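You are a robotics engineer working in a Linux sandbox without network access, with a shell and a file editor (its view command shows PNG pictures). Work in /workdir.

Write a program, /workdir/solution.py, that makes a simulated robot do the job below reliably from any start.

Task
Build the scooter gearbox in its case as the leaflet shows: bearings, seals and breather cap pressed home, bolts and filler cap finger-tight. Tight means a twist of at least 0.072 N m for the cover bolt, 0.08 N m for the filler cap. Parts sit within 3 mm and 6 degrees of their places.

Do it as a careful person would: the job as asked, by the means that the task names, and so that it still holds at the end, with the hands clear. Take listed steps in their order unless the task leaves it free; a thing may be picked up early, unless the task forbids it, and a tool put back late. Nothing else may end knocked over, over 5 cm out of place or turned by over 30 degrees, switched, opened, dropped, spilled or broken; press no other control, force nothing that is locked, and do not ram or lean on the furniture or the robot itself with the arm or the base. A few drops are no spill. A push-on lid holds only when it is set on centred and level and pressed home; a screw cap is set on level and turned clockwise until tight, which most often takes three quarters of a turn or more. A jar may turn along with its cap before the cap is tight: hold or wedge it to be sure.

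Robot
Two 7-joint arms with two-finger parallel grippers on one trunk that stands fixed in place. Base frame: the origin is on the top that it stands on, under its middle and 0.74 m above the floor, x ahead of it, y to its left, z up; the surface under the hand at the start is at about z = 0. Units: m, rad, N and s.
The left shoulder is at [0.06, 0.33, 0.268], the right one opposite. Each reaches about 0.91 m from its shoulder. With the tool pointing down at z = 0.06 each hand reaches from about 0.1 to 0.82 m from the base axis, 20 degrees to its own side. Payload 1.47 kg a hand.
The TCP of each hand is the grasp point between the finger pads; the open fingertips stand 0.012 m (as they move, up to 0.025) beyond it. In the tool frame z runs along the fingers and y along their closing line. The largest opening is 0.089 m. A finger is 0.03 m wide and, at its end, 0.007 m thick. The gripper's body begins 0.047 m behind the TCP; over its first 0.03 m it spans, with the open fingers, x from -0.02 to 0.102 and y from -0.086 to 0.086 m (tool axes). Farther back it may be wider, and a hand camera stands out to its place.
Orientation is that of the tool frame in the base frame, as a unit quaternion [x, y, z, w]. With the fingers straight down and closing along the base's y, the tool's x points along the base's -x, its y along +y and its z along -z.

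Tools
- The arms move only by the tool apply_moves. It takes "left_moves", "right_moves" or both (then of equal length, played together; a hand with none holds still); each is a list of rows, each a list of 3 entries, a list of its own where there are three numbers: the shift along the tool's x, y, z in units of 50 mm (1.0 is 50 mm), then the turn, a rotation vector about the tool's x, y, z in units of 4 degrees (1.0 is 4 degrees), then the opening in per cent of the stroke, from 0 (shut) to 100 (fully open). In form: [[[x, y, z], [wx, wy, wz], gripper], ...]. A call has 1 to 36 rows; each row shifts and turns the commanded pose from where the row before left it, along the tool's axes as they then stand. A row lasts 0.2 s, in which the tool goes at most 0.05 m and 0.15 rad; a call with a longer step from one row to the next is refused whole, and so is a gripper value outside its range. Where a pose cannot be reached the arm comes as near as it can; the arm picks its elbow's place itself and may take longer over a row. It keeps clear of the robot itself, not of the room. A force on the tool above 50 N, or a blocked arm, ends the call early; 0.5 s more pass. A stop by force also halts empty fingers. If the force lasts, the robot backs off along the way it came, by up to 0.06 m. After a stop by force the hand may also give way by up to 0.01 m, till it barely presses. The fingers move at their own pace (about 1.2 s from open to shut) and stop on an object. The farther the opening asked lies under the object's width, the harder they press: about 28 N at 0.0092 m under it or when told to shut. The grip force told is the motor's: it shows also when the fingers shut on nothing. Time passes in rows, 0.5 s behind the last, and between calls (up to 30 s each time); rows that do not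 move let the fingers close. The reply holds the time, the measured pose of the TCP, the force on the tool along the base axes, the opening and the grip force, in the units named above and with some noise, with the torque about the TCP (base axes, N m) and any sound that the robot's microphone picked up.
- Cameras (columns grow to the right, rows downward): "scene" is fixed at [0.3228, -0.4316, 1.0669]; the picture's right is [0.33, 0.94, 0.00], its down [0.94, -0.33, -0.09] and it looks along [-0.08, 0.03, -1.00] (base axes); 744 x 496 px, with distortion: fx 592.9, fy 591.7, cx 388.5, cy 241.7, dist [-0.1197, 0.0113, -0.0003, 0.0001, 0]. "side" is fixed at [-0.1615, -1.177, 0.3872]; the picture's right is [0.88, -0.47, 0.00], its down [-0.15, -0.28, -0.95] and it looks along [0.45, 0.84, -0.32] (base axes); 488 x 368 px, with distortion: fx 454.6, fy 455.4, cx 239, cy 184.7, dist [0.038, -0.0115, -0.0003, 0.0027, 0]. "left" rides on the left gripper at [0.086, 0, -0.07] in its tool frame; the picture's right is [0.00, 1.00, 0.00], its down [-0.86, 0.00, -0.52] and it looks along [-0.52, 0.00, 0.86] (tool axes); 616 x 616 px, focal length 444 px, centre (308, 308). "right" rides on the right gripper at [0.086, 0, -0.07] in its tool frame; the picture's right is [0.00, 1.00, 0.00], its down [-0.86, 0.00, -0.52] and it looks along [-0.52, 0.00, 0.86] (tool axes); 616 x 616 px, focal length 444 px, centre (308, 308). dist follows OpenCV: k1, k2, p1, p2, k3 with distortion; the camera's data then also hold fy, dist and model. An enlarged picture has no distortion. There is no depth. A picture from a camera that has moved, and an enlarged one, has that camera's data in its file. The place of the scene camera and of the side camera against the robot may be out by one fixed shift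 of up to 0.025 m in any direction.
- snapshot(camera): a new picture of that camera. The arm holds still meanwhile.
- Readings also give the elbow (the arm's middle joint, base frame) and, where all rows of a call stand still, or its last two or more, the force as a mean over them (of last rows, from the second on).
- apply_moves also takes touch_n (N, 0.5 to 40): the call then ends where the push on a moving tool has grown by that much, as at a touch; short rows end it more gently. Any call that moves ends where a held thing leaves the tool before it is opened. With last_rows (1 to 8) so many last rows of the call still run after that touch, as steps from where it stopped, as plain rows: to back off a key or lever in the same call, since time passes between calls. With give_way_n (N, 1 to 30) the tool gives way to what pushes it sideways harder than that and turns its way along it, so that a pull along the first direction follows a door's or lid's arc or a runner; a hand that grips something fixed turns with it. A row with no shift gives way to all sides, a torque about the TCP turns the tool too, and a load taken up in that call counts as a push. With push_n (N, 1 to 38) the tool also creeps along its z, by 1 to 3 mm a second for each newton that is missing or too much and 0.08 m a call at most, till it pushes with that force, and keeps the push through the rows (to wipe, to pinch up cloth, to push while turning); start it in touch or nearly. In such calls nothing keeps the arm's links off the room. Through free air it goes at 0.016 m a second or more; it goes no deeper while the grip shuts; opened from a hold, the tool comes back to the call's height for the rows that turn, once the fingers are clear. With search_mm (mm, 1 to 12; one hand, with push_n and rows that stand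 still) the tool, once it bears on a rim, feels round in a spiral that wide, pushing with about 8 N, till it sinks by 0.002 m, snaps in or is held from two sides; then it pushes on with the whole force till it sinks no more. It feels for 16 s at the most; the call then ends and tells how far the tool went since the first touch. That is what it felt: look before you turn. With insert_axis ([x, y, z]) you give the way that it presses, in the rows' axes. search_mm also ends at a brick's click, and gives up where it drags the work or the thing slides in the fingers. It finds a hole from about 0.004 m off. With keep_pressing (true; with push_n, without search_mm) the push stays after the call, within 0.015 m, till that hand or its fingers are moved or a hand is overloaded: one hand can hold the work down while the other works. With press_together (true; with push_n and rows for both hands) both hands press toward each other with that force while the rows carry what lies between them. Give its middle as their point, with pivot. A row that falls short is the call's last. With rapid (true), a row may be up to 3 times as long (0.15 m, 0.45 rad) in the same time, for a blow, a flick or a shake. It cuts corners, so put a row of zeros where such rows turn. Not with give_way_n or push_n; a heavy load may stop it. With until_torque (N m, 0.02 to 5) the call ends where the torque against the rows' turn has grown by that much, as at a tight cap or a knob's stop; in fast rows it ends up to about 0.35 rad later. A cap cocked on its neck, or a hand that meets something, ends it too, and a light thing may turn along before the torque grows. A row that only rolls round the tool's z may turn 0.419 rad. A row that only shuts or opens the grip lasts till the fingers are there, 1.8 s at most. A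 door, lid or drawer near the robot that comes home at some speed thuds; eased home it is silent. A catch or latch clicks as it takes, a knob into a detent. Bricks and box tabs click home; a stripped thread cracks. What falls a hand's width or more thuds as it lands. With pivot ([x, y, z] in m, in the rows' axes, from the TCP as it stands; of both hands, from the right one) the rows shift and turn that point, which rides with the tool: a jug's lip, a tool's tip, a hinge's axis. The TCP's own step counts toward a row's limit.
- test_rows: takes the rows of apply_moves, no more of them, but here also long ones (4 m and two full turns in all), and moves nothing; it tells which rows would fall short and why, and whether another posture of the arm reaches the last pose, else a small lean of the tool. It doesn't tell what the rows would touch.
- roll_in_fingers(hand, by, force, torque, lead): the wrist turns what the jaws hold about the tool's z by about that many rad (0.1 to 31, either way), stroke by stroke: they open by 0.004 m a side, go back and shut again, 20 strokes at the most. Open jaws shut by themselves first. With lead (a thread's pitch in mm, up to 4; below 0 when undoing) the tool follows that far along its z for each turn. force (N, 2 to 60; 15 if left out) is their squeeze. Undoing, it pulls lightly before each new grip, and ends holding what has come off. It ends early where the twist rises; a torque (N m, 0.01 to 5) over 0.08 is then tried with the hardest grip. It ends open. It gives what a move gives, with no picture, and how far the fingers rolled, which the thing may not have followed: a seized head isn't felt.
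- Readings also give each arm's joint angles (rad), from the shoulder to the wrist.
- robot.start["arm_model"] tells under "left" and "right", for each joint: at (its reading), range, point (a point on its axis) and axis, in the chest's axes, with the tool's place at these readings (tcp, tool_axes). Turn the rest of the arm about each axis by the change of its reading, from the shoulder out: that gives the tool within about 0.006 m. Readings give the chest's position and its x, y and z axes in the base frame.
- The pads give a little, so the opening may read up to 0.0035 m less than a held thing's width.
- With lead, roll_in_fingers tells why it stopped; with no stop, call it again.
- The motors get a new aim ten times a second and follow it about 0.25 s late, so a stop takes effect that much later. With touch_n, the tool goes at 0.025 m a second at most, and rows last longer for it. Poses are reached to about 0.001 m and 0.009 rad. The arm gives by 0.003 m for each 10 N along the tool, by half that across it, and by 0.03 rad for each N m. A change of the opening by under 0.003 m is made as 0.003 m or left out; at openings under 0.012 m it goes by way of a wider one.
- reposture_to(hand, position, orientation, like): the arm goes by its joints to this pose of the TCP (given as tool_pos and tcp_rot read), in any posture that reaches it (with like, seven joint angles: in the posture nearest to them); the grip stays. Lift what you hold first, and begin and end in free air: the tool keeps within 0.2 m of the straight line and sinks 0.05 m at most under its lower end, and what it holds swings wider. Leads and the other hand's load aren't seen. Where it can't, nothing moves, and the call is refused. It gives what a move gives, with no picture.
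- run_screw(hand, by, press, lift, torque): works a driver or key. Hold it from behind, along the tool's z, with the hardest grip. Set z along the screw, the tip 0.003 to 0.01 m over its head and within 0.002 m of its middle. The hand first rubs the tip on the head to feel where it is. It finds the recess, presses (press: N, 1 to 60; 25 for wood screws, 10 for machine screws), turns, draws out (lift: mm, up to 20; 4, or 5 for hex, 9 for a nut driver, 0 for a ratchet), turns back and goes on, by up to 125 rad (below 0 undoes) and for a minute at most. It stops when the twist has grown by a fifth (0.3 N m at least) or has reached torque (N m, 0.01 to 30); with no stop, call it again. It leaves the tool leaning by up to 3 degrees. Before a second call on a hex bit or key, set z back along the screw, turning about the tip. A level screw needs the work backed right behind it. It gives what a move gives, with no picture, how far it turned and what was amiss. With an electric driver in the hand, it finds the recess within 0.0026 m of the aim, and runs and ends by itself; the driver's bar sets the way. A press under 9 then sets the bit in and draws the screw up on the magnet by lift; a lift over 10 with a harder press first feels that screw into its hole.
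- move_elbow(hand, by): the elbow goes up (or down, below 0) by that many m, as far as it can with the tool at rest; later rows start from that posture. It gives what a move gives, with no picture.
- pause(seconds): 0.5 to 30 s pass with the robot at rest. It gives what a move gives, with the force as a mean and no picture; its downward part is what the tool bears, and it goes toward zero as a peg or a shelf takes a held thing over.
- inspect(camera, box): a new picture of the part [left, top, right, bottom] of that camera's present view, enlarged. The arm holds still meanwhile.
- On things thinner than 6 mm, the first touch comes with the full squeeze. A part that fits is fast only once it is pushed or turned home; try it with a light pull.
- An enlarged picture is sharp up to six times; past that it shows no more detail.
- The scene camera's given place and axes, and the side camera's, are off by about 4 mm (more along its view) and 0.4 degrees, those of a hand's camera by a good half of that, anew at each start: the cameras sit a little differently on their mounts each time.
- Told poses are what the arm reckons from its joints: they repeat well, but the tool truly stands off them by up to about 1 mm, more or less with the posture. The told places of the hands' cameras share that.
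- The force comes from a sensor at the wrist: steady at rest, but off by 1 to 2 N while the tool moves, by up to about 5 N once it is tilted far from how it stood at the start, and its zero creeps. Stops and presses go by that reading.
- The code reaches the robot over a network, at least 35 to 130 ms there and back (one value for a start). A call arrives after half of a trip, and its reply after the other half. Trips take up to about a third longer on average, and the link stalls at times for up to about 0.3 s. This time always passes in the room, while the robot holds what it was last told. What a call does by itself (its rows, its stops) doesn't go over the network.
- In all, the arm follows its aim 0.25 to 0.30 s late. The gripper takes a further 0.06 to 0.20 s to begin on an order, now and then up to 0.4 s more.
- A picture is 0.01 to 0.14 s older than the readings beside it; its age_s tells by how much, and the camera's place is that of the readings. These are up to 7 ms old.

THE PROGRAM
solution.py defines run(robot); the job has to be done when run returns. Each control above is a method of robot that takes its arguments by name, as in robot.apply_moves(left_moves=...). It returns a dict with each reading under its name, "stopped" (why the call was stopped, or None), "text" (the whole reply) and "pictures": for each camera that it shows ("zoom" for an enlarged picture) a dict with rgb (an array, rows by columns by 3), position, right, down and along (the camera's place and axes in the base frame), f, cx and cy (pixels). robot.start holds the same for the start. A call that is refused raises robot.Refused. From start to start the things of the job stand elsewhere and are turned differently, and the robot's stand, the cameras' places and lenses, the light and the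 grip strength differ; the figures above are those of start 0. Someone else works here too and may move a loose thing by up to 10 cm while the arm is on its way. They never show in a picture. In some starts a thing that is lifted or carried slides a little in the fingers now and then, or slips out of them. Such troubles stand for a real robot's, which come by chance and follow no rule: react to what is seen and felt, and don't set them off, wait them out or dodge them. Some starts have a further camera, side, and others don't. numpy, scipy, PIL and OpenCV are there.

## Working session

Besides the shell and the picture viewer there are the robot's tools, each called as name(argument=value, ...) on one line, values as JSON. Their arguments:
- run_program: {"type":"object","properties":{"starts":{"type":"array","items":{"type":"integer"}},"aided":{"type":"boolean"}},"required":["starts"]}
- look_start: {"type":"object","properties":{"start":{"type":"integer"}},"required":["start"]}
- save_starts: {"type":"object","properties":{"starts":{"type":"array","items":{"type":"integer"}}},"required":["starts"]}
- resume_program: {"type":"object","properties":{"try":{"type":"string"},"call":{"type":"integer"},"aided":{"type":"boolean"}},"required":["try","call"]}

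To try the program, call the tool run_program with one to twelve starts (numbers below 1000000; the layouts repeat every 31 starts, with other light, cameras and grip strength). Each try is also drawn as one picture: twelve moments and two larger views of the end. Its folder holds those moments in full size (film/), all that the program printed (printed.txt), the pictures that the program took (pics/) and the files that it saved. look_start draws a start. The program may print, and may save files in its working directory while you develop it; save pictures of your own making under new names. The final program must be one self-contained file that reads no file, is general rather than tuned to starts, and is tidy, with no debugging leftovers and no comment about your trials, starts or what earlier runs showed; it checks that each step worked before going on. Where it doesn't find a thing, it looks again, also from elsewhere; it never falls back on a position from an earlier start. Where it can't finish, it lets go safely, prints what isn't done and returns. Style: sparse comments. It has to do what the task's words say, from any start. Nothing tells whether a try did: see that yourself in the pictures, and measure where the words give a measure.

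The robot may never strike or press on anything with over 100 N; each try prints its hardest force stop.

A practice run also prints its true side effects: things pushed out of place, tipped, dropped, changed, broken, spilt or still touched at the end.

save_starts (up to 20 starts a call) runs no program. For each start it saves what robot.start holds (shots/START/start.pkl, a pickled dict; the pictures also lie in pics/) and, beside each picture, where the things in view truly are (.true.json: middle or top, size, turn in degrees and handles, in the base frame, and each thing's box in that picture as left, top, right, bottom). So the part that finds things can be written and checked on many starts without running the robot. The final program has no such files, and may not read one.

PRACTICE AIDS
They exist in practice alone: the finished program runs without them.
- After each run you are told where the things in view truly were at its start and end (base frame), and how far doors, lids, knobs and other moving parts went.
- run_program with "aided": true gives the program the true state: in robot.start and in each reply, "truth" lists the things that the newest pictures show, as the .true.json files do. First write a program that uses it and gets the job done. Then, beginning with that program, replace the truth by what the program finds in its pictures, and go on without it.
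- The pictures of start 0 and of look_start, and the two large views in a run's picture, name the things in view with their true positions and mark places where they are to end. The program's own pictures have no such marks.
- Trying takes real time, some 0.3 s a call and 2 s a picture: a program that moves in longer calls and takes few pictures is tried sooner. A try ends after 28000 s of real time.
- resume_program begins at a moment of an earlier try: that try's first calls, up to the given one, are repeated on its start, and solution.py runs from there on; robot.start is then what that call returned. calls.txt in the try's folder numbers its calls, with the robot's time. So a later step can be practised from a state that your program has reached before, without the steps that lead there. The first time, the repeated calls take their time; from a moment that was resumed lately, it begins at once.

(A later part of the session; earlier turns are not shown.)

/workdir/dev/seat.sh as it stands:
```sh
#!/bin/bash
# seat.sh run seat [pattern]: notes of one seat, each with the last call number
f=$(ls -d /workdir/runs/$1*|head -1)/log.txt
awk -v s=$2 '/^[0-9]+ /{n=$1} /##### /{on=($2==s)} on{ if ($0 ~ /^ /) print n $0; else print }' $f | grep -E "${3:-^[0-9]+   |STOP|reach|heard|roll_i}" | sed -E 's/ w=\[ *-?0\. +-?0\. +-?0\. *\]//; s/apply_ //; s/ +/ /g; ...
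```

run_program(starts=[600,601,602,603,604,605,606,607,608,609,610,619])

```text
start 600: the program ran to its end; ended at 1862 s after 985 calls; force stops 0; side effects: none; picture: runs/047_start600/film.png
truly, at the start (base frame, m): input shaft middle [0.434, -0.336, 0.047], turned -86.0 degrees; countershaft middle [0.44, -0.421, 0.032], turned -86.0 degrees; output shaft middle [0.446, -0.506, 0.052], turned -86.0 degrees; final gear middle [0.294, -0.617, 0.011], turned -93.0 degrees; thrust washer middle [0.406, -0.58, 0.015], turned -98.0 degrees; hollow dowel middle [0.353, -0.696, 0.009], turned -119.0 degrees; hollow dowel middle [0.206, -0.64, 0.009], turned -91.0 degrees; case gasket middle [0.432, -0.177, 0.013], turned -92.0 degrees; gearbox cover middle [0.234, -0.186, 0.009], turned -96.0 degrees; small ball bearing middle [0.146, -0.521, 0.005], turned -84.0 degrees; medium ball bearing middle [0.142, -0.648, 0.006], turned -78.0 degrees; large ball bearing middle [0.213, -0.744, 0.006], turned -55.0 degrees; cover bolt middle [0.46, -0.588, 0.018], turned -90.0 degrees; cover bolt middle [0.46, -0.624, 0.018], turned -90.0 degrees; cover bolt middle [0.46, -0.66, 0.018], turned -90.0 degrees; cover bolt middle [0.46, -0.696, 0.018], turned -90.0 degrees
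truly, at the end (base frame, m): input shaft middle [0.29, -0.373, 0.059], turned -98.0 degrees; countershaft middle [0.29, -0.423, 0.045], turned -90.0 degrees; output shaft middle [0.29, -0.477, 0.066], turned -96.0 degrees; final gear middle [0.29, -0.477, 0.054], turned -79.0 degrees; thrust washer middle [0.29, -0.423, 0.059], turned -81.0 degrees; hollow dowel middle [0.229, -0.475, 0.065], turned -104.0 degrees; hollow dowel middle [0.348, -0.413, 0.065], turned -46.0 degrees; case gasket middle [0.289, -0.432, 0.065], turned -90.0 degrees; gearbox cover middle [0.289, -0.432, 0.074], turned -90.0 degrees; small ball bearing middle [0.29, -0.373, 0.021], turned -24.0 degrees; medium ball bearing middle [0.29, -0.423, 0.022], turned -28.0 degrees; large ball bearing middle [0.29, -0.477, 0.022], turned -14.0 degrees; cover bolt middle [0.255, -0.343, 0.064], turned -94.0 degrees; cover bolt middle [0.335, -0.518, 0.064], turned 149.0 degrees; cover bolt middle [0.245, -0.518, 0.064], turned -83.0 degrees; cover bolt middle [0.325, -0.343, 0.064], turned 140.0 degrees
the output seal does not sit in its place; starting over
the input seal does not sit in its place; starting over
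the input seal does not sit in its place; starting over
done

start 601: the program ran to its end; ended at 1794 s after 940 calls; force stops 0; side effects: none; picture: runs/047_start601/film.png
truly, at the start (base frame, m): input shaft middle [0.427, -0.325, 0.047], turned -70.0 degrees; countershaft middle [0.455, -0.406, 0.032], turned -70.0 degrees; output shaft middle [0.483, -0.486, 0.052], turned -70.0 degrees; final gear middle [0.312, -0.645, 0.011], turned -82.0 degrees; thrust washer middle [0.404, -0.594, 0.015], turned -88.0 degrees; hollow dowel middle [0.293, -0.728, 0.009], turned -90.0 degrees; hollow dowel middle [0.231, -0.741, 0.009], turned -90.0 degrees; case gasket middle [0.424, -0.124, 0.013], turned -99.0 degrees; gearbox cover middle [0.144, -0.16, 0.009], turned -79.0 degrees; small ball bearing middle [0.226, -0.61, 0.005], turned -64.0 degrees; medium ball bearing middle [0.078, -0.566, 0.006], turned -56.0 degrees; large ball bearing middle [0.121, -0.693, 0.006], turned -123.0 degrees; cover bolt middle [0.456, -0.61, 0.018], turned -90.0 degrees; cover bolt middle [0.456, -0.646, 0.018], turned -90.0 degrees; cover bolt middle [0.456, -0.682, 0.018], turned -90.0 degrees; cover bolt middle [0.456, -0.718, 0.018], turned -90.0 degrees
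truly, at the end (base frame, m): input shaft middle [0.29, -0.373, 0.059], turned -80.0 degrees; countershaft middle [0.29, -0.423, 0.045], turned -80.0 degrees; output shaft middle [0.29, -0.477, 0.066], turned -21.0 degrees; final gear middle [0.29, -0.477, 0.054], turned -60.0 degrees; thrust washer middle [0.29, -0.423, 0.059], turned -82.0 degrees; hollow dowel middle [0.229, -0.475, 0.065], turned -175.0 degrees; hollow dowel middle [0.348, -0.413, 0.065], turned -35.0 degrees; case gasket middle [0.289, -0.432, 0.065], turned -90.0 degrees; gearbox cover middle [0.289, -0.432, 0.074], turned -90.0 degrees; small ball bearing middle [0.29, -0.373, 0.021], turned -5.0 degrees; medium ball bearing middle [0.29, -0.423, 0.022], turned 5.0 degrees; large ball bearing middle [0.29, -0.477, 0.022], turned -71.0 degrees; cover bolt middle [0.255, -0.343, 0.064], turned -88.0 degrees; cover bolt middle [0.335, -0.518, 0.064], turned -70.0 degrees; cover bolt middle [0.245, -0.518, 0.064], turned 105.0 degrees; cover bolt middle [0.325, -0.343, 0.064], turned -32.0 degrees
done

start 602: the program ran to its end; ended at 1820 s after 992 calls; force stops 0; side effects: none; picture: runs/047_start602/film.png
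truly, at the start (base frame, m): input shaft middle [0.42, -0.361, 0.047], turned -73.0 degrees; countershaft middle [0.445, -0.442, 0.032], turned -73.0 degrees; output shaft middle [0.47, -0.523, 0.052], turned -73.0 degrees; final gear middle [0.286, -0.636, 0.011], turned -77.0 degrees; thrust washer middle [0.408, -0.604, 0.015], turned -91.0 degrees; hollow dowel middle [0.239, -0.747, 0.009], turned -75.0 degrees; hollow dowel middle [0.306, -0.717, 0.009], turned -98.0 degrees; case gasket middle [0.416, -0.178, 0.013], turned -95.0 degrees; gearbox cover middle [0.22, -0.184, 0.009], turned -99.0 degrees; small ball bearing middle [0.126, -0.533, 0.005], turned -110.0 degrees; medium ball bearing middle [0.117, -0.594, 0.006], turned -80.0 degrees; large ball bearing middle [0.166, -0.736, 0.006], turned -91.0 degrees; cover bolt middle [0.451, -0.67, 0.018], turned -78.0 degrees; cover bolt middle [0.458, -0.705, 0.018], turned -78.0 degrees; cover bolt middle [0.466, -0.74, 0.018], turned -78.0 degrees; cover bolt middle [0.473, -0.775, 0.018], turned -78.0 degrees
truly, at the end (base frame, m): input shaft middle [0.29, -0.373, 0.059], turned -67.0 degrees; countershaft middle [0.29, -0.423, 0.045], turned -80.0 degrees; output shaft middle [0.29, -0.477, 0.066], turned -82.0 degrees; final gear middle [0.29, -0.477, 0.054], turned -60.0 degrees; thrust washer middle [0.29, -0.423, 0.059], turned -97.0 degrees; hollow dowel middle [0.348, -0.413, 0.065], turned -20.0 degrees; hollow dowel middle [0.229, -0.475, 0.065], turned -83.0 degrees; case gasket middle [0.289, -0.432, 0.065], turned -90.0 degrees; gearbox cover middle [0.289, -0.432, 0.074], turned -90.0 degrees; small ball bearing middle [0.29, -0.373, 0.021], turned -62.0 degrees; medium ball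 bearing middle [0.29, -0.423, 0.022], turned -19.0 degrees; large ball bearing middle [0.29, -0.477, 0.022], turned -49.0 degrees; cover bolt middle [0.255, -0.343, 0.064], turned -90.0 degrees; cover bolt middle [0.335, -0.518, 0.064], turned -158.0 degrees; cover bolt middle [0.245, -0.518, 0.064], turned 92.0 degrees; cover bolt middle [0.325, -0.343, 0.064], turned 37.0 degrees
the part slipped out of the fingers; starting over
the large bearing is no longer where it was; starting over
done

start 603: the program ran to its end; ended at 1780 s after 955 calls; force stops 0; side effects: none; picture: runs/047_start603/film.png
truly, at the start (base frame, m): input shaft middle [0.448, -0.309, 0.047], turned -97.0 degrees; countershaft middle [0.438, -0.393, 0.032], turned -97.0 degrees; output shaft middle [0.428, -0.478, 0.052], turned -97.0 degrees; final gear middle [0.287, -0.634, 0.011], turned -93.0 degrees; thrust washer middle [0.424, -0.584, 0.015], turned -54.0 degrees; hollow dowel middle [0.233, -0.734, 0.009], turned -83.0 degrees; hollow dowel middle [0.191, -0.753, 0.009], turned -86.0 degrees; case gasket middle [0.385, -0.129, 0.013], turned -94.0 degrees; gearbox cover middle [0.184, -0.14, 0.009], turned -65.0 degrees; small ball bearing middle [0.163, -0.487, 0.005], turned -95.0 degrees; medium ball bearing middle [0.09, -0.628, 0.006], turned -69.0 degrees; large ball bearing middle [0.092, -0.715, 0.006], turned -59.0 degrees; cover bolt middle [0.447, -0.65, 0.018], turned -84.0 degrees; cover bolt middle [0.451, -0.686, 0.018], turned -84.0 degrees; cover bolt middle [0.454, -0.722, 0.018], turned -84.0 degrees; cover bolt middle [0.458, -0.758, 0.018], turned -84.0 degrees
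truly, at the end (base frame, m): input shaft middle [0.29, -0.373, 0.059], turned -104.0 degrees; countershaft middle [0.29, -0.423, 0.045], turned -110.0 degrees; output shaft middle [0.29, -0.477, 0.066], turned -106.0 degrees; final gear middle [0.29, -0.477, 0.054], turned -71.0 degrees; thrust washer middle [0.29, -0.423, 0.059], turned -81.0 degrees; hollow dowel middle [0.348, -0.413, 0.065], turned -48.0 degrees; hollow dowel middle [0.229, -0.475, 0.065], turned -50.0 degrees; case gasket middle [0.288, -0.432, 0.065], turned -90.0 degrees; gearbox cover middle [0.288, -0.432, 0.074], turned -90.0 degrees; small ball bearing middle [0.29, -0.373, 0.021], turned -43.0 degrees; medium ball bearing middle [0.29, -0.423, 0.022], turned -10.0 degrees; large ball bearing middle [0.29, -0.477, 0.022], turned -9.0 degrees; cover bolt middle [0.255, -0.343, 0.064], turned -92.0 degrees; cover bolt middle [0.335, -0.518, 0.064], turned -49.0 degrees; cover bolt middle [0.245, -0.518, 0.064], turned 99.0 degrees; cover bolt middle [0.325, -0.343, 0.064], turned -31.0 degrees
the output seal is no longer where it was; starting over
done

start 604: the program ran to its end; ended at 1037 s after 770 calls; force stops 0; side effects: none; picture: runs/047_start604/film.png
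truly, at the start (base frame, m): input shaft middle [0.368, -0.35, 0.047], turned -74.0 degrees; countershaft middle [0.391, -0.432, 0.032], turned -74.0 degrees; output shaft middle [0.415, -0.513, 0.052], turned -74.0 degrees; final gear middle [0.264, -0.64, 0.011], turned -99.0 degrees; thrust washer middle [0.413, -0.604, 0.015], turned -98.0 degrees; hollow dowel middle [0.205, -0.751, 0.009], turned -95.0 degrees; hollow dowel middle [0.194, -0.685, 0.009], turned -97.0 degrees; case gasket middle [0.428, -0.156, 0.013], turned -89.0 degrees; gearbox cover middle [0.19, -0.151, 0.009], turned -89.0 degrees; small ball bearing middle [0.123, -0.571, 0.005], turned -79.0 degrees; medium ball bearing middle [0.149, -0.686, 0.006], turned -111.0 degrees; large ball bearing middle [0.126, -0.755, 0.006], turned -89.0 degrees; cover bolt middle [0.402, -0.666, 0.018], turned -87.0 degrees; cover bolt middle [0.404, -0.702, 0.018], turned -87.0 degrees; cover bolt middle [0.405, -0.738, 0.018], turned -87.0 degrees; cover bolt middle [0.407, -0.774, 0.018], turned -87.0 degrees
truly, at the end (base frame, m): input shaft middle [0.368, -0.35, 0.047], turned -74.0 degrees; countershaft middle [0.391, -0.432, 0.032], turned -74.0 degrees; output shaft middle [0.24, -0.477, 0.066], turned -84.0 degrees; final gear middle [0.264, -0.64, 0.011], turned -99.0 degrees; thrust washer middle [0.413, -0.604, 0.015], turned -98.0 degrees; hollow dowel middle [0.205, -0.751, 0.009], turned -95.0 degrees; hollow dowel middle [0.194, -0.685, 0.009], turned -97.0 degrees; case gasket middle [0.428, -0.156, 0.013], turned -89.0 degrees; gearbox cover middle [0.19, -0.151, 0.009], turned -89.0 degrees; small ball bearing middle [0.24, -0.373, 0.021], turned -19.0 degrees; medium ball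 bearing middle [0.24, -0.423, 0.022], turned -51.0 degrees; large ball bearing middle [0.24, -0.477, 0.022], turned -49.0 degrees; cover bolt middle [0.402, -0.666, 0.018], turned -87.0 degrees; cover bolt middle [0.404, -0.702, 0.018], turned -87.0 degrees; cover bolt middle [0.405, -0.738, 0.018], turned -87.0 degrees; cover bolt middle [0.407, -0.774, 0.018], turned -87.0 degrees
the input shaft is no longer where it was; starting over
the fingers missed the input shaft; starting over
gave up at 4 the input shaft is nowhere to be seen

start 605: the program ran to its end; ended at 2196 s after 1248 calls; force stops 0; side effects: none; picture: runs/047_start605/film.png
truly, at the start (base frame, m): input shaft middle [0.47, -0.324, 0.047], turned -94.0 degrees; countershaft middle [0.464, -0.408, 0.032], turned -94.0 degrees; output shaft middle [0.457, -0.493, 0.052], turned -94.0 degrees; final gear middle [0.308, -0.624, 0.011], turned -102.0 degrees; thrust washer middle [0.422, -0.556, 0.015], turned -79.0 degrees; hollow dowel middle [0.262, -0.735, 0.009], turned -86.0 degrees; hollow dowel middle [0.203, -0.659, 0.009], turned -125.0 degrees; case gasket middle [0.427, -0.124, 0.013], turned -97.0 degrees; gearbox cover middle [0.19, -0.146, 0.009], turned -70.0 degrees; small ball bearing middle [0.179, -0.533, 0.005], turned -69.0 degrees; medium ball bearing middle [0.216, -0.715, 0.006], turned -66.0 degrees; large ball bearing middle [0.099, -0.617, 0.006], turned -120.0 degrees; cover bolt middle [0.492, -0.591, 0.018], turned -88.0 degrees; cover bolt middle [0.493, -0.627, 0.018], turned -88.0 degrees; cover bolt middle [0.495, -0.663, 0.018], turned -88.0 degrees; cover bolt middle [0.496, -0.699, 0.018], turned -88.0 degrees
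truly, at the end (base frame, m): input shaft middle [0.29, -0.373, 0.059], turned -101.0 degrees; countershaft middle [0.29, -0.423, 0.045], turned -100.0 degrees; output shaft middle [0.29, -0.477, 0.066], turned -103.0 degrees; final gear middle [0.29, -0.477, 0.054], turned -79.0 degrees; thrust washer middle [0.29, -0.423, 0.059], turned -98.0 degrees; hollow dowel middle [0.229, -0.475, 0.065], turned -61.0 degrees; hollow dowel middle [0.348, -0.413, 0.065], turned -70.0 degrees; case gasket middle [0.288, -0.432, 0.065], turned -90.0 degrees; gearbox cover middle [0.288, -0.432, 0.074], turned -90.0 degrees; small ball bearing middle [0.29, -0.373, 0.021], turned -18.0 degrees; medium ball bearing middle [0.29, -0.423, 0.022], turned 43.0 degrees; large ball bearing middle [0.29, -0.477, 0.022], turned -69.0 degrees; cover bolt middle [0.255, -0.343, 0.064], turned -34.0 degrees; cover bolt middle [0.335, -0.518, 0.064], turned 12.0 degrees; cover bolt middle [0.245, -0.518, 0.064], turned 158.0 degrees; cover bolt middle [0.325, -0.343, 0.064], turned -65.0 degrees
the part slipped out of the fingers; starting over
the filler cap is no longer where it was; starting over
the filler cap had to be set right; starting over
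done

start 606: the program ran to its end; ended at 1870 s after 950 calls; force stops 0; side effects: none; picture: runs/047_start606/film.png
truly, at the start (base frame, m): input shaft middle [0.404, -0.34, 0.047], turned -90.0 degrees; countershaft middle [0.405, -0.425, 0.032], turned -90.0 degrees; output shaft middle [0.405, -0.51, 0.052], turned -90.0 degrees; final gear middle [0.249, -0.626, 0.011], turned -78.0 degrees; thrust washer middle [0.343, -0.593, 0.015], turned -87.0 degrees; hollow dowel middle [0.155, -0.759, 0.009], turned -118.0 degrees; hollow dowel middle [0.131, -0.669, 0.009], turned -129.0 degrees; case gasket middle [0.346, -0.143, 0.013], turned -82.0 degrees; gearbox cover middle [0.136, -0.153, 0.009], turned -101.0 degrees; small ball bearing middle [0.149, -0.584, 0.005], turned -121.0 degrees; medium ball bearing middle [0.026, -0.617, 0.006], turned -117.0 degrees; large ball bearing middle [0.034, -0.727, 0.006], turned -73.0 degrees; cover bolt middle [0.412, -0.616, 0.018], turned -77.0 degrees; cover bolt middle [0.42, -0.651, 0.018], turned -77.0 degrees; cover bolt middle [0.428, -0.686, 0.018], turned -77.0 degrees; cover bolt middle [0.436, -0.722, 0.018], turned -77.0 degrees
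truly, at the end (base frame, m): input shaft middle [0.24, -0.373, 0.059], turned -101.0 degrees; countershaft middle [0.24, -0.423, 0.045], turned -100.0 degrees; output shaft middle [0.24, -0.477, 0.066], turned -99.0 degrees; final gear middle [0.24, -0.477, 0.054], turned -60.0 degrees; thrust washer middle [0.24, -0.423, 0.059], turned -81.0 degrees; hollow dowel middle [0.179, -0.475, 0.065], turned -93.0 degrees; hollow dowel middle [0.298, -0.413, 0.065], turned -74.0 degrees; case gasket middle [0.239, -0.432, 0.065], turned -90.0 degrees; gearbox cover middle [0.238, -0.432, 0.074], turned -90.0 degrees; small ball bearing middle [0.24, -0.373, 0.021], turned -63.0 degrees; medium ball bearing middle [0.24, -0.423, 0.022], turned -49.0 degrees; large ball bearing middle [0.24, -0.477, 0.022], turned -23.0 degrees; cover bolt middle [0.205, -0.343, 0.064], turned -93.0 degrees; cover bolt middle [0.285, -0.518, 0.064], turned -50.0 degrees; cover bolt middle [0.195, -0.518, 0.064], turned -17.0 degrees; cover bolt middle [0.275, -0.343, 0.064], turned 36.0 degrees
done

start 607: the program ran to its end; ended at 1199 s after 1004 calls; force stops 0; side effects: none; picture: runs/047_start607/film.png
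truly, at the start (base frame, m): input shaft middle [0.414, -0.335, 0.047], turned -84.0 degrees; countershaft middle [0.423, -0.419, 0.032], turned -84.0 degrees; output shaft middle [0.432, -0.504, 0.052], turned -84.0 degrees; final gear middle [0.261, -0.612, 0.011], turned -82.0 degrees; thrust washer middle [0.385, -0.567, 0.015], turned -101.0 degrees; hollow dowel middle [0.181, -0.723, 0.009], turned -65.0 degrees; hollow dowel middle [0.289, -0.737, 0.009], turned -115.0 degrees; case gasket middle [0.377, -0.153, 0.013], turned -93.0 degrees; gearbox cover middle [0.138, -0.153, 0.009], turned -86.0 degrees; small ball bearing middle [0.092, -0.564, 0.005], turned -121.0 degrees; medium ball bearing middle [0.069, -0.662, 0.006], turned -88.0 degrees; large ball bearing middle [0.13, -0.768, 0.006], turned -87.0 degrees; cover bolt middle [0.436, -0.631, 0.018], turned -103.0 degrees; cover bolt middle [0.427, -0.666, 0.018], turned -103.0 degrees; cover bolt middle [0.419, -0.701, 0.018], turned -103.0 degrees; cover bolt middle [0.411, -0.736, 0.018], turned -103.0 degrees
truly, at the end (base frame, m): input shaft middle [0.24, -0.373, 0.059], turned -95.0 degrees; countershaft middle [0.24, -0.423, 0.045], turned -90.0 degrees; output shaft middle [0.24, -0.477, 0.066], turned -85.0 degrees; final gear middle [0.24, -0.477, 0.054], turned -70.0 degrees; thrust washer middle [0.24, -0.423, 0.059], turned -84.0 degrees; hollow dowel middle [0.298, -0.413, 0.065], turned -10.0 degrees; hollow dowel middle [0.179, -0.475, 0.065], turned -110.0 degrees; case gasket middle [0.239, -0.431, 0.065], turned -90.0 degrees; gearbox cover middle [0.239, -0.432, 0.074], turned -90.0 degrees; small ball bearing middle [0.24, -0.373, 0.021], turned -51.0 degrees;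 medium ball bearing middle [0.24, -0.423, 0.022], turned -39.0 degrees; large ball bearing middle [0.24, -0.477, 0.022], turned -47.0 degrees; cover bolt middle [0.438, -0.629, 0.018], turned -103.0 degrees; cover bolt middle [0.428, -0.665, 0.018], turned -103.0 degrees; cover bolt middle [0.419, -0.7, 0.018], turned -103.0 degrees; cover bolt middle [0.411, -0.735, 0.018], turned -103.0 degrees
the fingers missed the medium bearing; starting over
the arm cannot reach there; starting over
the arm cannot reach there; starting over
the arm cannot reach there; starting over
the arm cannot reach there; starting over
the arm cannot reach there; starting over
the arm cannot reach there; starting over
the arm cannot reach there; starting over
the arm cannot reach there; starting over
the arm cannot reach there; starting over
the arm cannot reach there; starting over
gave up at 12 the bolt could not be fitted

start 608: the program ran to its end; ended at 1231 s after 900 calls; force stops 0; side effects: none; picture: runs/047_start608/film.png
truly, at the start (base frame, m): input shaft middle [0.408, -0.332, 0.047], turned -97.0 degrees; countershaft middle [0.399, -0.417, 0.032], turned -97.0 degrees; output shaft middle [0.389, -0.501, 0.052], turned -97.0 degrees; final gear middle [0.266, -0.623, 0.011], turned -101.0 degrees; thrust washer middle [0.416, -0.575, 0.015], turned -83.0 degrees; hollow dowel middle [0.187, -0.668, 0.009], turned -60.0 degrees; hollow dowel middle [0.179, -0.703, 0.009], turned -89.0 degrees; case gasket middle [0.394, -0.15, 0.013], turned -89.0 degrees; gearbox cover middle [0.199, -0.141, 0.009], turned -104.0 degrees; small ball bearing middle [0.053, -0.539, 0.005], turned -52.0 degrees; medium ball bearing middle [0.068, -0.601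, 0.006], turned -112.0 degrees; large ball bearing middle [0.112, -0.747, 0.006], turned -101.0 degrees; cover bolt middle [0.446, -0.638, 0.018], turned -96.0 degrees; cover bolt middle [0.442, -0.673, 0.018], turned -96.0 degrees; cover bolt middle [0.438, -0.709, 0.018], turned -96.0 degrees; cover bolt middle [0.435, -0.745, 0.018], turned -96.0 degrees
truly, at the end (base frame, m): input shaft middle [0.24, -0.373, 0.059], turned -106.0 degrees; countershaft middle [0.24, -0.423, 0.045], turned -110.0 degrees; output shaft middle [0.24, -0.477, 0.066], turned -106.0 degrees; final gear middle [0.24, -0.477, 0.054], turned -90.0 degrees; thrust washer middle [0.24, -0.423, 0.059], turned -91.0 degrees; hollow dowel middle [0.298, -0.413, 0.065], turned 55.0 degrees; hollow dowel middle [0.077, -0.579, 0.009], turned 20.0 degrees; case gasket middle [0.394, -0.15, 0.013], turned -89.0 degrees; gearbox cover middle [0.199, -0.141, 0.009], turned -104.0 degrees; small ball bearing middle [0.24, -0.373, 0.021], turned -34.0 degrees; medium ball bearing middle [0.24, -0.423, 0.022], turned -52.0 degrees; large ball bearing middle [0.24, -0.477, 0.022], turned -63.0 degrees; cover bolt middle [0.446, -0.638, 0.018], turned -96.0 degrees; cover bolt middle [0.442, -0.673, 0.018], turned -96.0 degrees; cover bolt middle [0.438, -0.709, 0.018], turned -96.0 degrees; cover bolt middle [0.435, -0.745, 0.018], turned -96.0 degrees
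the fingers missed the final gear; starting over
the part slipped out of the fingers; starting over
the dowel had to be set right; starting over
the dowel had to be set right; starting over
the dowel had to be set right; starting over
the dowel had to be set right; starting over
the dowel had to be set right; starting over
the dowel had to be set right; starting over
the dowel had to be set right; starting over
the dowel had to be set right; starting over
the dowel had to be set right; starting over
gave up at 9 the dowel could not be fitted

start 609: the program ran to its end; ended at 2609 s after 1518 calls; force stops 0; side effects: none; picture: runs/047_start609/film.png
truly, at the start (base frame, m): input shaft middle [0.439, -0.358, 0.047], turned -116.0 degrees; countershaft middle [0.402, -0.435, 0.032], turned -116.0 degrees; output shaft middle [0.365, -0.511, 0.052], turned -116.0 degrees; final gear middle [0.265, -0.65, 0.011], turned -89.0 degrees; thrust washer middle [0.359, -0.601, 0.015], turned -82.0 degrees; hollow dowel middle [0.178, -0.614, 0.009], turned -112.0 degrees; hollow dowel middle [0.181, -0.736, 0.009], turned -91.0 degrees; case gasket middle [0.395, -0.177, 0.013], turned -89.0 degrees; gearbox cover middle [0.213, -0.134, 0.009], turned -99.0 degrees; small ball bearing middle [0.102, -0.501, 0.005], turned -117.0 degrees; medium ball bearing middle [0.032, -0.605, 0.006], turned -70.0 degrees; large ball bearing middle [0.056, -0.745, 0.006], turned -114.0 degrees; cover bolt middle [0.426, -0.635, 0.018], turned -78.0 degrees; cover bolt middle [0.433, -0.67, 0.018], turned -78.0 degrees; cover bolt middle [0.441, -0.706, 0.018], turned -78.0 degrees; cover bolt middle [0.448, -0.741, 0.018], turned -78.0 degrees
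truly, at the end (base frame, m): input shaft middle [0.24, -0.373, 0.059], turned -117.0 degrees; countershaft middle [0.24, -0.423, 0.045], turned -130.0 degrees; output shaft middle [0.24, -0.477, 0.066], turned -126.0 degrees; final gear middle [0.24, -0.477, 0.054], turned -71.0 degrees; thrust washer middle [0.24, -0.423, 0.059], turned -89.0 degrees; hollow dowel middle [0.298, -0.413, 0.065], turned -67.0 degrees; hollow dowel middle [0.179, -0.475, 0.065], turned -96.0 degrees; case gasket middle [0.238, -0.432, 0.065], turned -90.0 degrees; gearbox cover middle [0.239, -0.432, 0.074], turned -90.0 degrees; small ball bearing middle [0.24, -0.373, 0.021], turned -80.0 degrees; medium ball bearing middle [0.24, -0.423, 0.022], turned 1.0 degrees; large ball bearing middle [0.24, -0.477, 0.022], turned -64.0 degrees; cover bolt middle [0.205, -0.343, 0.064], turned -34.0 degrees; cover bolt middle [0.285, -0.518, 0.064], turned 10.0 degrees; cover bolt middle [0.195, -0.518, 0.064], turned -12.0 degrees; cover bolt middle [0.275, -0.343, 0.064], turned 31.0 degrees
the part slipped out of the fingers; starting over
the part slipped out of the fingers; starting over
the arm cannot reach there; starting over
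the arm cannot reach there; starting over
the arm cannot reach there; starting over
the arm cannot reach there; starting over
the arm cannot reach there; starting over
the arm cannot reach there; starting over
the arm cannot reach there; starting over
done

start 610: the program ran to its end; ended at 2070 s after 1076 calls; force stops 0; side effects: none; picture: runs/047_start610/film.png
truly, at the start (base frame, m): input shaft middle [0.465, -0.36, 0.047], turned -97.0 degrees; countershaft middle [0.455, -0.444, 0.032], turned -97.0 degrees; output shaft middle [0.445, -0.529, 0.052], turned -97.0 degrees; final gear middle [0.315, -0.63, 0.011], turned -100.0 degrees; thrust washer middle [0.403, -0.601, 0.015], turned -93.0 degrees; hollow dowel middle [0.207, -0.625, 0.009], turned -102.0 degrees; hollow dowel middle [0.243, -0.639, 0.009], turned -82.0 degrees; case gasket middle [0.47, -0.136, 0.013], turned -96.0 degrees; gearbox cover middle [0.22, -0.135, 0.009], turned -125.0 degrees; small ball bearing middle [0.142, -0.499, 0.005], turned -98.0 degrees; medium ball bearing middle [0.097, -0.58, 0.006], turned -99.0 degrees; large ball bearing middle [0.222, -0.757, 0.006], turned -115.0 degrees; cover bolt middle [0.463, -0.615, 0.018], turned -76.0 degrees; cover bolt middle [0.471, -0.65, 0.018], turned -76.0 degrees; cover bolt middle [0.48, -0.685, 0.018], turned -76.0 degrees; cover bolt middle [0.489, -0.72, 0.018], turned -76.0 degrees
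truly, at the end (base frame, m): input shaft middle [0.29, -0.373, 0.059], turned -109.0 degrees; countershaft middle [0.29, -0.423, 0.045], turned -100.0 degrees; output shaft middle [0.29, -0.477, 0.066], turned -106.0 degrees; final gear middle [0.29, -0.477, 0.054], turned -76.0 degrees; thrust washer middle [0.29, -0.423, 0.059], turned -88.0 degrees; hollow dowel middle [0.348, -0.413, 0.065], turned -57.0 degrees; hollow dowel middle [0.229, -0.475, 0.065], turned -64.0 degrees; case gasket middle [0.289, -0.432, 0.065], turned -90.0 degrees; gearbox cover middle [0.288, -0.432, 0.074], turned -90.0 degrees; small ball bearing middle [0.29, -0.373, 0.021], turned -42.0 degrees; medium ball bearing middle [0.29, -0.423, 0.022], turned -38.0 degrees; large ball bearing middle [0.29, -0.477, 0.022], turned -75.0 degrees; cover bolt middle [0.255, -0.343, 0.064], turned -173.0 degrees; cover bolt middle [0.335, -0.518, 0.064], turned 152.0 degrees; cover bolt middle [0.245, -0.518, 0.064], turned -17.0 degrees; cover bolt middle [0.325, -0.343, 0.064], turned 37.0 degrees
the part slipped out of the fingers; starting over
the input shaft is no longer where it was; starting over
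the input shaft had to be set right; starting over
the input shaft had to be set right; starting over
done

start 619: the program ran to its end; ended at 1124 s after 751 calls; force stops 0; side effects: none; picture: runs/047_start619/film.png
truly, at the start (base frame, m): input shaft middle [0.399, -0.324, 0.047], turned -84.0 degrees; countershaft middle [0.408, -0.408, 0.032], turned -84.0 degrees; output shaft middle [0.417, -0.493, 0.052], turned -84.0 degrees; final gear middle [0.247, -0.643, 0.011], turned -86.0 degrees; thrust washer middle [0.379, -0.557, 0.015], turned -105.0 degrees; hollow dowel middle [0.098, -0.649, 0.009], turned -73.0 degrees; hollow dowel middle [0.384, -0.729, 0.009], turned -124.0 degrees; case gasket middle [0.35, -0.109, 0.013], turned -100.0 degrees; gearbox cover middle [0.126, -0.164, 0.009], turned -90.0 degrees; small ball bearing middle [0.11, -0.508, 0.005], turned -70.0 degrees; medium ball bearing middle [0.078, -0.594, 0.006], turned -109.0 degrees; large ball bearing middle [0.139, -0.758, 0.006], turned -92.0 degrees; cover bolt middle [0.428, -0.639, 0.018], turned -91.0 degrees; cover bolt middle [0.428, -0.675, 0.018], turned -91.0 degrees; cover bolt middle [0.427, -0.711, 0.018], turned -91.0 degrees; cover bolt middle [0.426, -0.747, 0.018], turned -91.0 degrees
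truly, at the end (base frame, m): input shaft middle [0.24, -0.373, 0.059], turned -94.0 degrees; countershaft middle [0.24, -0.423, 0.045], turned -100.0 degrees; output shaft middle [0.24, -0.477, 0.066], turned -94.0 degrees; final gear middle [0.24, -0.477, 0.054], turned -60.0 degrees; thrust washer middle [0.24, -0.423, 0.059], turned -85.0 degrees; hollow dowel middle [0.298, -0.413, 0.065], turned 2.0 degrees; hollow dowel middle [0.179, -0.475, 0.065], turned -108.0 degrees; case gasket middle [0.238, -0.432, 0.065], turned -90.0 degrees; gearbox cover middle [0.126, -0.164, 0.009], turned -90.0 degrees; small ball bearing middle [0.24, -0.373, 0.021], turned -12.0 degrees; medium ball bearing middle [0.24, -0.423, 0.022], turned -38.0 degrees; large ball bearing middle [0.24, -0.477, 0.022], turned -52.0 degrees; cover bolt middle [0.428, -0.639, 0.018], turned -91.0 degrees; cover bolt middle [0.428, -0.675, 0.018], turned -91.0 degrees; cover bolt middle [0.427, -0.711, 0.018], turned -91.0 degrees; cover bolt middle [0.426, -0.747, 0.018], turned -91.0 degrees
the fingers missed the dowel; starting over
the fingers met something beside the cover; starting over
the fingers met something beside the cover; starting over
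the fingers met something beside the cover; starting over
the fingers met something beside the cover; starting over
the fingers met something beside the cover; starting over
the fingers met something beside the cover; starting over
the fingers met something beside the cover; starting over
the fingers met something beside the cover; starting over
the fingers met something beside the cover; starting over
the fingers met something beside the cover; starting over
gave up at 11 the cover could not be fitted
```

```bash
cd /workdir; echo 604; dev/seat.sh 047_start604 4 | head -50
```

```text
604
222 ##### 4 input shaft
222 found [478.57 -635.32 47. ] 0.00
222 usual 14.50 0.00
228 look input shaft [10.09 23.61 -0. ] -0.00 0.33
228 TROUBLE the input shaft is no longer where it was
261 missing []
261 found [477.64 -636.05 47. ] 0.00
261 usual 15 0.00
267 look input shaft [-6.02 -7.58 -0.01] -0.01 0.46
270 grip 0.00 [-0.21 -0.09 -0.19] [0. 0. -0.1]
270 TROUBLE the fingers missed the input shaft
282 sighting [496.69 -604.3 47. ] (np.float64(0.38), 157) (np.float64(0.31), 164) (np.float64(0.29), 29)
283 sighting [543.24 -648.74 10.5 ] (np.float64(0.54), 30) (np.float64(0.51), 31) (np.float64(0.5), 57)
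284 sighting [492.45 -699.53 10.5 ] (np.float64(0.45), 9) (np.float64(0.44), 16) (np.float64(0.37), 27)
285 sighting [494.57 -655.09 47. ] (np.float64(0.37), 37) (np.float64(0.36), 9) (np.float64(0.35), 152)
286 sighting [486.11 -561.98 10.5 ] (np.float64(0.61), 26) (np.float64(0.54), 56) (np.float64(0.31), 165)
287 sighting [479.76 -614.88 10.5 ] (np.float64(0.41), 47) (np.float64(0.39), 168) (np.float64(0.37), 19)
290 second [547.47 -645.57 0.21] 0.10 54.28
291 second [499.11 -700.94 26.83] 0.32 29.96
292 second [476.75 -587.97 34.01] 0.12 165.61
293 second [488.11 -650.18 12.69] 0.20 164.17
296 second [540.59 -650.43 19.63] 0.21 31.64
297 second [498.45 -700.86 26.14] 0.34 27.71
298 second [479.55 -586.33 19.1 ] 0.10 164.57
299 second [492.39 -650.99 -7.54] 0.19 168.48
303 sighting [289.34 -617. 47. ] (np.float64(0.31), 151) (np.float64(0.3), 24) (np.float64(0.27), 15)
304 sighting [285.11 -663.56 47. ] (np.float64(0.33), 13) (np.float64(0.28), 155) (np.float64(0.27), 166)
305 sighting [348.6 -714.34 47. ] (np.float64(0.43), 170) (np.float64(0.36), 163) (np.float64(0.21), 167)
306 sighting [456.52 -650.86 47. ] (np.float64(0.52), 16) (np.float64(0.49), 125) (np.float64(0.47), 35)
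307 sighting [299.92 -540.82 10.5 ] (np.float64(0.49), 148) (np.float64(0.38), 132) (np.float64(0.38), 58)
308 sighting [310.5 -648.74 10.5 ] (np.float64(0.23), 12) (np.float64(0.23), 12) (np.float64(0.18), 31)
311 second [344.21 -710.06 35.88] 0.05 167.41
312 second [480.93 -633.52 6.25] 0.22 123.33
313 second [305.32 -514. -6.63] 0.18 131.25
316 second [351.73 -695.19 109.45] 0.05 169.98
317 second [483.36 -642.71 0.19] 0.16 33.87
318 second [306.53 -515.98 0.57] 0.14 130.83
322 sighting [488.22 -695.26 10.5 ] (np.float64(0.84), 150) (np.float64(0.43), 27) (np.float64(0.39), 7)
323 sighting [479.76 -655.05 10.5 ] (np.float64(0.82), 149) (np.float64(0.46), 40) (np.float64(0.41), 175)
324 sighting [507.27 -818. 10.5 ] (np.float64(0.42), 14) (np.float64(0.35), 166) (np.float64(0.27), 170)
325 sighting [384.53 -815.88 10.5 ] (np.float64(0.25), 39) (np.float64(0.24), 13) (np.float64(0.23), 12)
326 sighting [458.6 -809.53 47. ] (np.float64(0.36), 8) (np.float64(0.28), 152) (np.float64(0.24), 166)
327 sighting [562.29 -815.88 10.5 ] (np.float64(0.21), 59) (np.float64(0.18), 105) (np.float64(0.17), 47)
330 second [479.67 -701.81 58.38] 0.14 6.65
331 second [519.02 -827.16 -34.74] 0.17 14.01
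334 second [492.65 -702.26 84.25] 0.21 147.02
335 second [500.21 -837.18 61.18] 0.16 171.12
339 sighting [481.87 -471.03 10.5 ] (np.float64(0.51), 13) (np.float64(0.5), 37) (np.float64(0.43), 97)
340 sighting [492.45 -602.23 47. ] (np.float64(0.49), 165) (np.float64(0.37), 144) (np.float64(0.26), 29)
341 sighting [486.11 -536.63 47. ] (np.float64(0.63), 16) (np.float64(0.5), 166) (np.float64(0.45), 31)
```

```bash
cd /workdir; echo 607; dev/seat.sh 047_start607 12 . | head -60
```

```text
607
566 ##### 12 bolt
566 found [434.75 -629.67 18. ] 0.00
566 usual 6.00 0.00
567 r1 d=[-0. 0. -18.9] g=23.0 -> t=729 p=[240.1 -477.6 209.8] yaw=-0.1 tilt=[0. 0.1] F=[0. 0.1 -0.3] T=[-0.03 -0.03 0.02] o=22.7/0
568 repost -> t=732 p=[435.1 -630.2 209.9] yaw=19.0 tilt=[0.3 0.2] F=[-0.6 0.6 -0.3] T=[-0.1 -0.11 0.02] o=22.7/0
569 r4 d=[0. 0. 104.2] g=23.0 -> t=733 p=[434.8 -629.5 105.8] yaw=19.0 tilt=[0.2 0.2] F=[-0.3 0.3 -0.1] T=[-0.06 -0.06 0.03] o=22.7/0
570 inspec box=[229, 215, 384, 370]
570 look bolt [-0.23 -1.25 0.12] 0.12 0.66
571 r3 d=[0.6 -1.1 32.9] w=[0. 0. 1.8] g=23.0 touch_n=5 -> t=735 p=[434.6 -630.9 73.1] yaw=17.5 tilt=[0.2 0.1] F=[0. 0.1 0. ] T=[-0.03 -0.02 0.02] o=22.7/0
572 r8 d=[0. 0. 18.5] g=23.0 touch_n=5 -> t=737 p=[434.4 -631.2 55. ] yaw=17.5 tilt=[0.2 0.1] F=[-0.4 0.3 -0.3] T=[-0.05 -0.08 0.04] o=22.7/0
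573 r2 d=[0. 0. 0.] g=0.0 -> t=739 p=[434.4 -631.2 55. ] yaw=17.5 tilt=[0.2 0.1] F=[-0.3 0.1 -0.4] T=[-0.04 -0.08 0.03] o=13.2/28
573 grip 13.20 [-0.1 -0.28 0.58] [-0.3 0.1 -0.4]
574 inspec box=[233, 303, 384, 454]
574 ref [-0.12 0.2 18.88] [-0.01 0.04 18.88] [-0.08 0.02 18.95] [-2.24 -1.71] 0.64 0.62
575 r6 d=[0. 0. -25.] g=0.0 -> t=741 p=[434.5 -631.2 80.3] yaw=17.5 tilt=[0.2 0.1] F=[-0.2 0.2 -0.4] T=[-0.04 -0.06 0.02] o=13.2/28
575 carry 183.00 0.00
576 r20 d=[-202.5 343.2 -103.8] w=[-0.2 -3.6 -97.5] g=0.0 -> t=745 p=[225.9 -345.7 183.3] yaw=115.0 tilt=[0.5 2.5] F=[-0.1 0.5 -0.4] T=[-0.08 -0.04 0.02] o=13.2/28 || right hand out of reach, approach
576 TROUBLE the arm cannot reach there
576 carry 183.30 98.32
577 r20 d=[228.5 -297.7 98.3] w=[3.7 2.6 97.5] g=0.0 -> t=750 p=[432.9 -630.9 84.6] yaw=17.0 tilt=[2.7 -1. ] F=[-0.2 0.1 -0.6] T=[-0.03 -0.05 0.03] o=13.2/28
578 inspec box=[233, 301, 385, 453]
578 hold [-0.01 0.04 18.88] [0.46 0.03 -0.5 ] 0.02 [-0.22 -0.28] 0.80
579 r4 d=[-0.4 -0.3 10. ] w=[-1.4 1.9 0. ] g=0.0 touch_n=6 -> t=751 p=[434.8 -631.1 75.2] yaw=17.0 tilt=[0.6 -0. ] F=[-0.3 0.1 -0.4] T=[-0.03 -0.08 0.02] o=13.2/27
579 lined [0.66 0. 0.22]
580 r1 d=[-0. -0. -3.] g=0.0 -> t=752 p=[434.4 -631.4 78.2] yaw=17.0 tilt=[0.6 -0.1] F=[-0.3 0.3 -0.4] T=[-0.05 -0.06 0.02] o=13.2/28
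581 r2 d=[0.3 0.1 3. ] g=0.0 touch_n=6 -> t=753 p=[433.3 -631.6 74.6] yaw=17.0 tilt=[0.6 -0. ] F=[-0.1 0.3 -0.6] T=[-0.05 -0.04 0.02] o=13.2/28
581 lined [-0.84 -0.5 -0.38]
582 r1 d=[-0. -0. -3.] g=0.0 -> t=754 p=[433.3 -631.8 78. ] yaw=17.0 tilt=[0.6 -0.1] F=[-0.1 0.4 -0.4] T=[-0.07 -0.04 0.02] o=13.2/28
583 r2 d=[-0.5 0.1 3. ] g=0.0 touch_n=6 -> t=755 p=[433.9 -630.5 74.9] yaw=17.0 tilt=[0.6 -0. ] F=[-0.3 0.3 -0.6] T=[-0.06 -0.06 0.02] o=13.2/28
583 lined [-0.24 0.6 -0.08]
584 r1 d=[-0. -0. -3.] g=0.0 -> t=755 p=[433.9 -630.8 78.2] yaw=17.0 tilt=[0.6 -0. ] F=[-0.1 0.1 -0.6] T=[-0.03 -0.03 0.01] o=13.2/28
585 r2 d=[-0. -0.3 3. ] g=0.0 touch_n=6 -> t=756 p=[434.2 -630.7 75. ] yaw=17.0 tilt=[0.6 -0. ] F=[-0.2 0.4 -0.4] T=[-0.08 -0.05 0.02] o=13.2/28
585 lined [0.06 0.4 0.02]
586 r1 d=[-0. -0. -3.] g=0.0 -> t=757 p=[433.9 -631.2 78.6] yaw=17.0 tilt=[0.6 -0.1] F=[-0.1 0.3 -0.9] T=[-0.06 -0.03 0.02] o=13.2/28
587 r1 d=[0. 0. 1.3] g=0.0 -> t=758 p=[433.9 -631. 76.8] yaw=17.0 tilt=[0.6 -0. ] F=[-0.1 0.3 -0.6] T=[-0.06 -0.04 0.02] o=13.2/28
588 r1 d=[0. 0. 1.3] g=0.0 -> t=759 p=[434.1 -630.8 75.4] yaw=17.0 tilt=[0.6 -0. ] F=[-0.3 0.1 -0.5] T=[-0.03 -0.06 0.03] o=13.2/28
589 r1 d=[0. 0. 1.3] g=0.0 -> t=759 p=[434. -630.8 74.2] yaw=17.0 tilt=[0.6 -0. ] F=[-0.3 0.1 -0.3] T=[-0.03 -0.07 0.02] o=13.2/28
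590 r1 d=[0. 0. 1.3] g=0.0 -> t=760 p=[434.1 -630.7 73. ] yaw=17.0 tilt=[0.6 -0. ] F=[-0.1 0.3 -0.3] T=[-0.06 -0.04 0.03] o=13.2/28
591 r1 d=[0. 0. 1.3] g=0.0 -> t=761 p=[434.1 -630.8 71.6] yaw=17.0 tilt=[0.6 -0. ] F=[0.1 0.3 -0.2] T=[-0.06 -0.02 0.03] o=13.2/28
592 r1 d=[0. 0. 1.3] g=0.0 -> t=762 p=[434. -630.7 70.5] yaw=17.0 tilt=[0.6 -0. ] F=[-0.1 0.4 -0.5] T=[-0.07 -0.04 0.03] o=13.2/28
593 r1 d=[0. 0. 1.3] g=0.0 -> t=762 p=[434.2 -631. 68.9] yaw=17.0 tilt=[0.6 -0. ] F=[-0.2 0.3 -0.7] T=[-0.06 -0.06 0.02] o=13.2/28
594 r1 d=[0. 0. 1.3] g=0.0 -> t=763 p=[434.3 -631.1 68. ] yaw=17.0 tilt=[0.6 -0. ] F=[-0.2 0.2 -0.5] T=[-0.05 -0.06 0.03] o=13.2/28
595 r1 d=[0. 0. 1.3] g=0.0 -> t=764 p=[434.1 -630.9 66.9] yaw=17.0 tilt=[0.6 -0. ] F=[-0.1 0.2 -0.4] T=[-0.04 -0.04 0.03] o=13.2/28
596 r1 d=[0. 0. 1.3] g=0.0 -> t=765 p=[434.3 -631. 65.3] yaw=17.0 tilt=[0.6 -0. ] F=[-0.2 0.5 -0.4] T=[-0.09 -0.06 0.03] o=13.2/28
597 r1 d=[0. 0. 1.3] g=0.0 -> t=765 p=[434.3 -631.1 64.4] yaw=17.0 tilt=[0.6 -0. ] F=[-0.1 0.4 -0.7] T=[-0.07 -0.05 0.03] o=13.2/28
598 r1 d=[0. 0. 1.3] g=0.0 -> t=766 p=[434.5 -631.3 61.6] yaw=17.0 tilt=[0.6 -0. ] F=[-0.2 0.3 -0.5] T=[-0.06 -0.06 0.03] o=13.2/28
599 r1 d=[0. 0. 1.3] g=0.0 -> t=767 p=[434.7 -631.1 60.7] yaw=17.0 tilt=[0.6 -0. ] F=[-0.1 0.2 -0.6] T=[-0.04 -0.05 0.02] o=13.2/28
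600 r1 d=[0. 0. 1.3] g=0.0 -> t=768 p=[434.5 -631. 59.5] yaw=17.0 tilt=[0.6 -0. ] F=[-0.2 0. -0.5] T=[-0.02 -0.06 0.03] o=13.2/28
601 r1 d=[0. 0. 1.3] g=0.0 -> t=768 p=[434.5 -631.2 58.6] yaw=17.0 tilt=[0.6 -0. ] F=[-0.2 0.1 -0.4] T=[-0.03 -0.06 0.02] o=13.2/28
602 r1 d=[0. 0. 1.3] g=0.0 -> t=769 p=[434.5 -631. 57.1] yaw=17.0 tilt=[0.6 -0. ] F=[-0.3 0.3 -0.6] T=[-0.06 -0.08 0.03] o=13.2/28
603 r1 d=[0. 0. 1.3] g=0.0 -> t=770 p=[434.5 -631.1 55.9] yaw=17.0 tilt=[0.6 -0. ] F=[-0.3 0.1 -0.4] T=[-0.04 -0.07 0.03] o=13.2/28
604 r1 d=[0. 0. 1.3] g=0.0 -> t=771 p=[434.3 -630.8 54.8] yaw=17.0 tilt=[0.6 -0. ] F=[-0.2 0.2 -0.4] T=[-0.05 -0.06 0.02] o=13.2/28
605 r1 d=[0. 0. 1.3] g=0.0 -> t=772 p=[434.4 -630.8 54.8] yaw=17.0 tilt=[0.6 -0. ] F=[-0.5 0.5 2.2] T=[-0.06 -0.05 0.03] o=13.2/28
606 r1 d=[0. 0. 1.3] g=0.0 -> t=772 p=[434.5 -630.9 54.8] yaw=17.0 tilt=[0.6 -0. ] F=[-1.4 1. 6.2] T=[-0.02 0.02 0.03] o=13.2/28
606 fed -0.18 [-1.2 0.9 6.8]
607 r1 d=[0.1 0.1 -2.8] g=0.0 -> t=773 p=[434.5 -630.9 54.8] yaw=17.0 tilt=[0.6 -0. ] F=[-0.3 0.2 0.2] T=[-0.05 -0.07 0.02] o=13.2/27
608 r2 d=[0. 0. 0.] g=19.2 -> t=774 p=[434.5 -630.9 54.7] yaw=17.0 tilt=[0.6 -0. ] F=[-0.2 0.3 -0.4] T=[-0.06 -0.06 0.02] o=18.9/0
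609 r4 d=[-0.1 -0.1 -16.5] g=19.2 -> t=776 p=[433.8 -631.1 71.8] yaw=17.0 tilt=[0.6 -0.1] F=[-0.2 0.3 -0.4] T=[-0.05 -0.05 0.02] o=19.2/0
610 r7 d=[-0.1 0. -30. ] g=19.2 -> t=778 p=[433.7 -631.6 101.4] yaw=17.0 tilt=[0.6 -0. ] F=[0. 0.5 -0.6] T=[-0.08 -0.01 0.02] o=19.2/0
610 found [434.46 -630.91 18.12] 0.21
```

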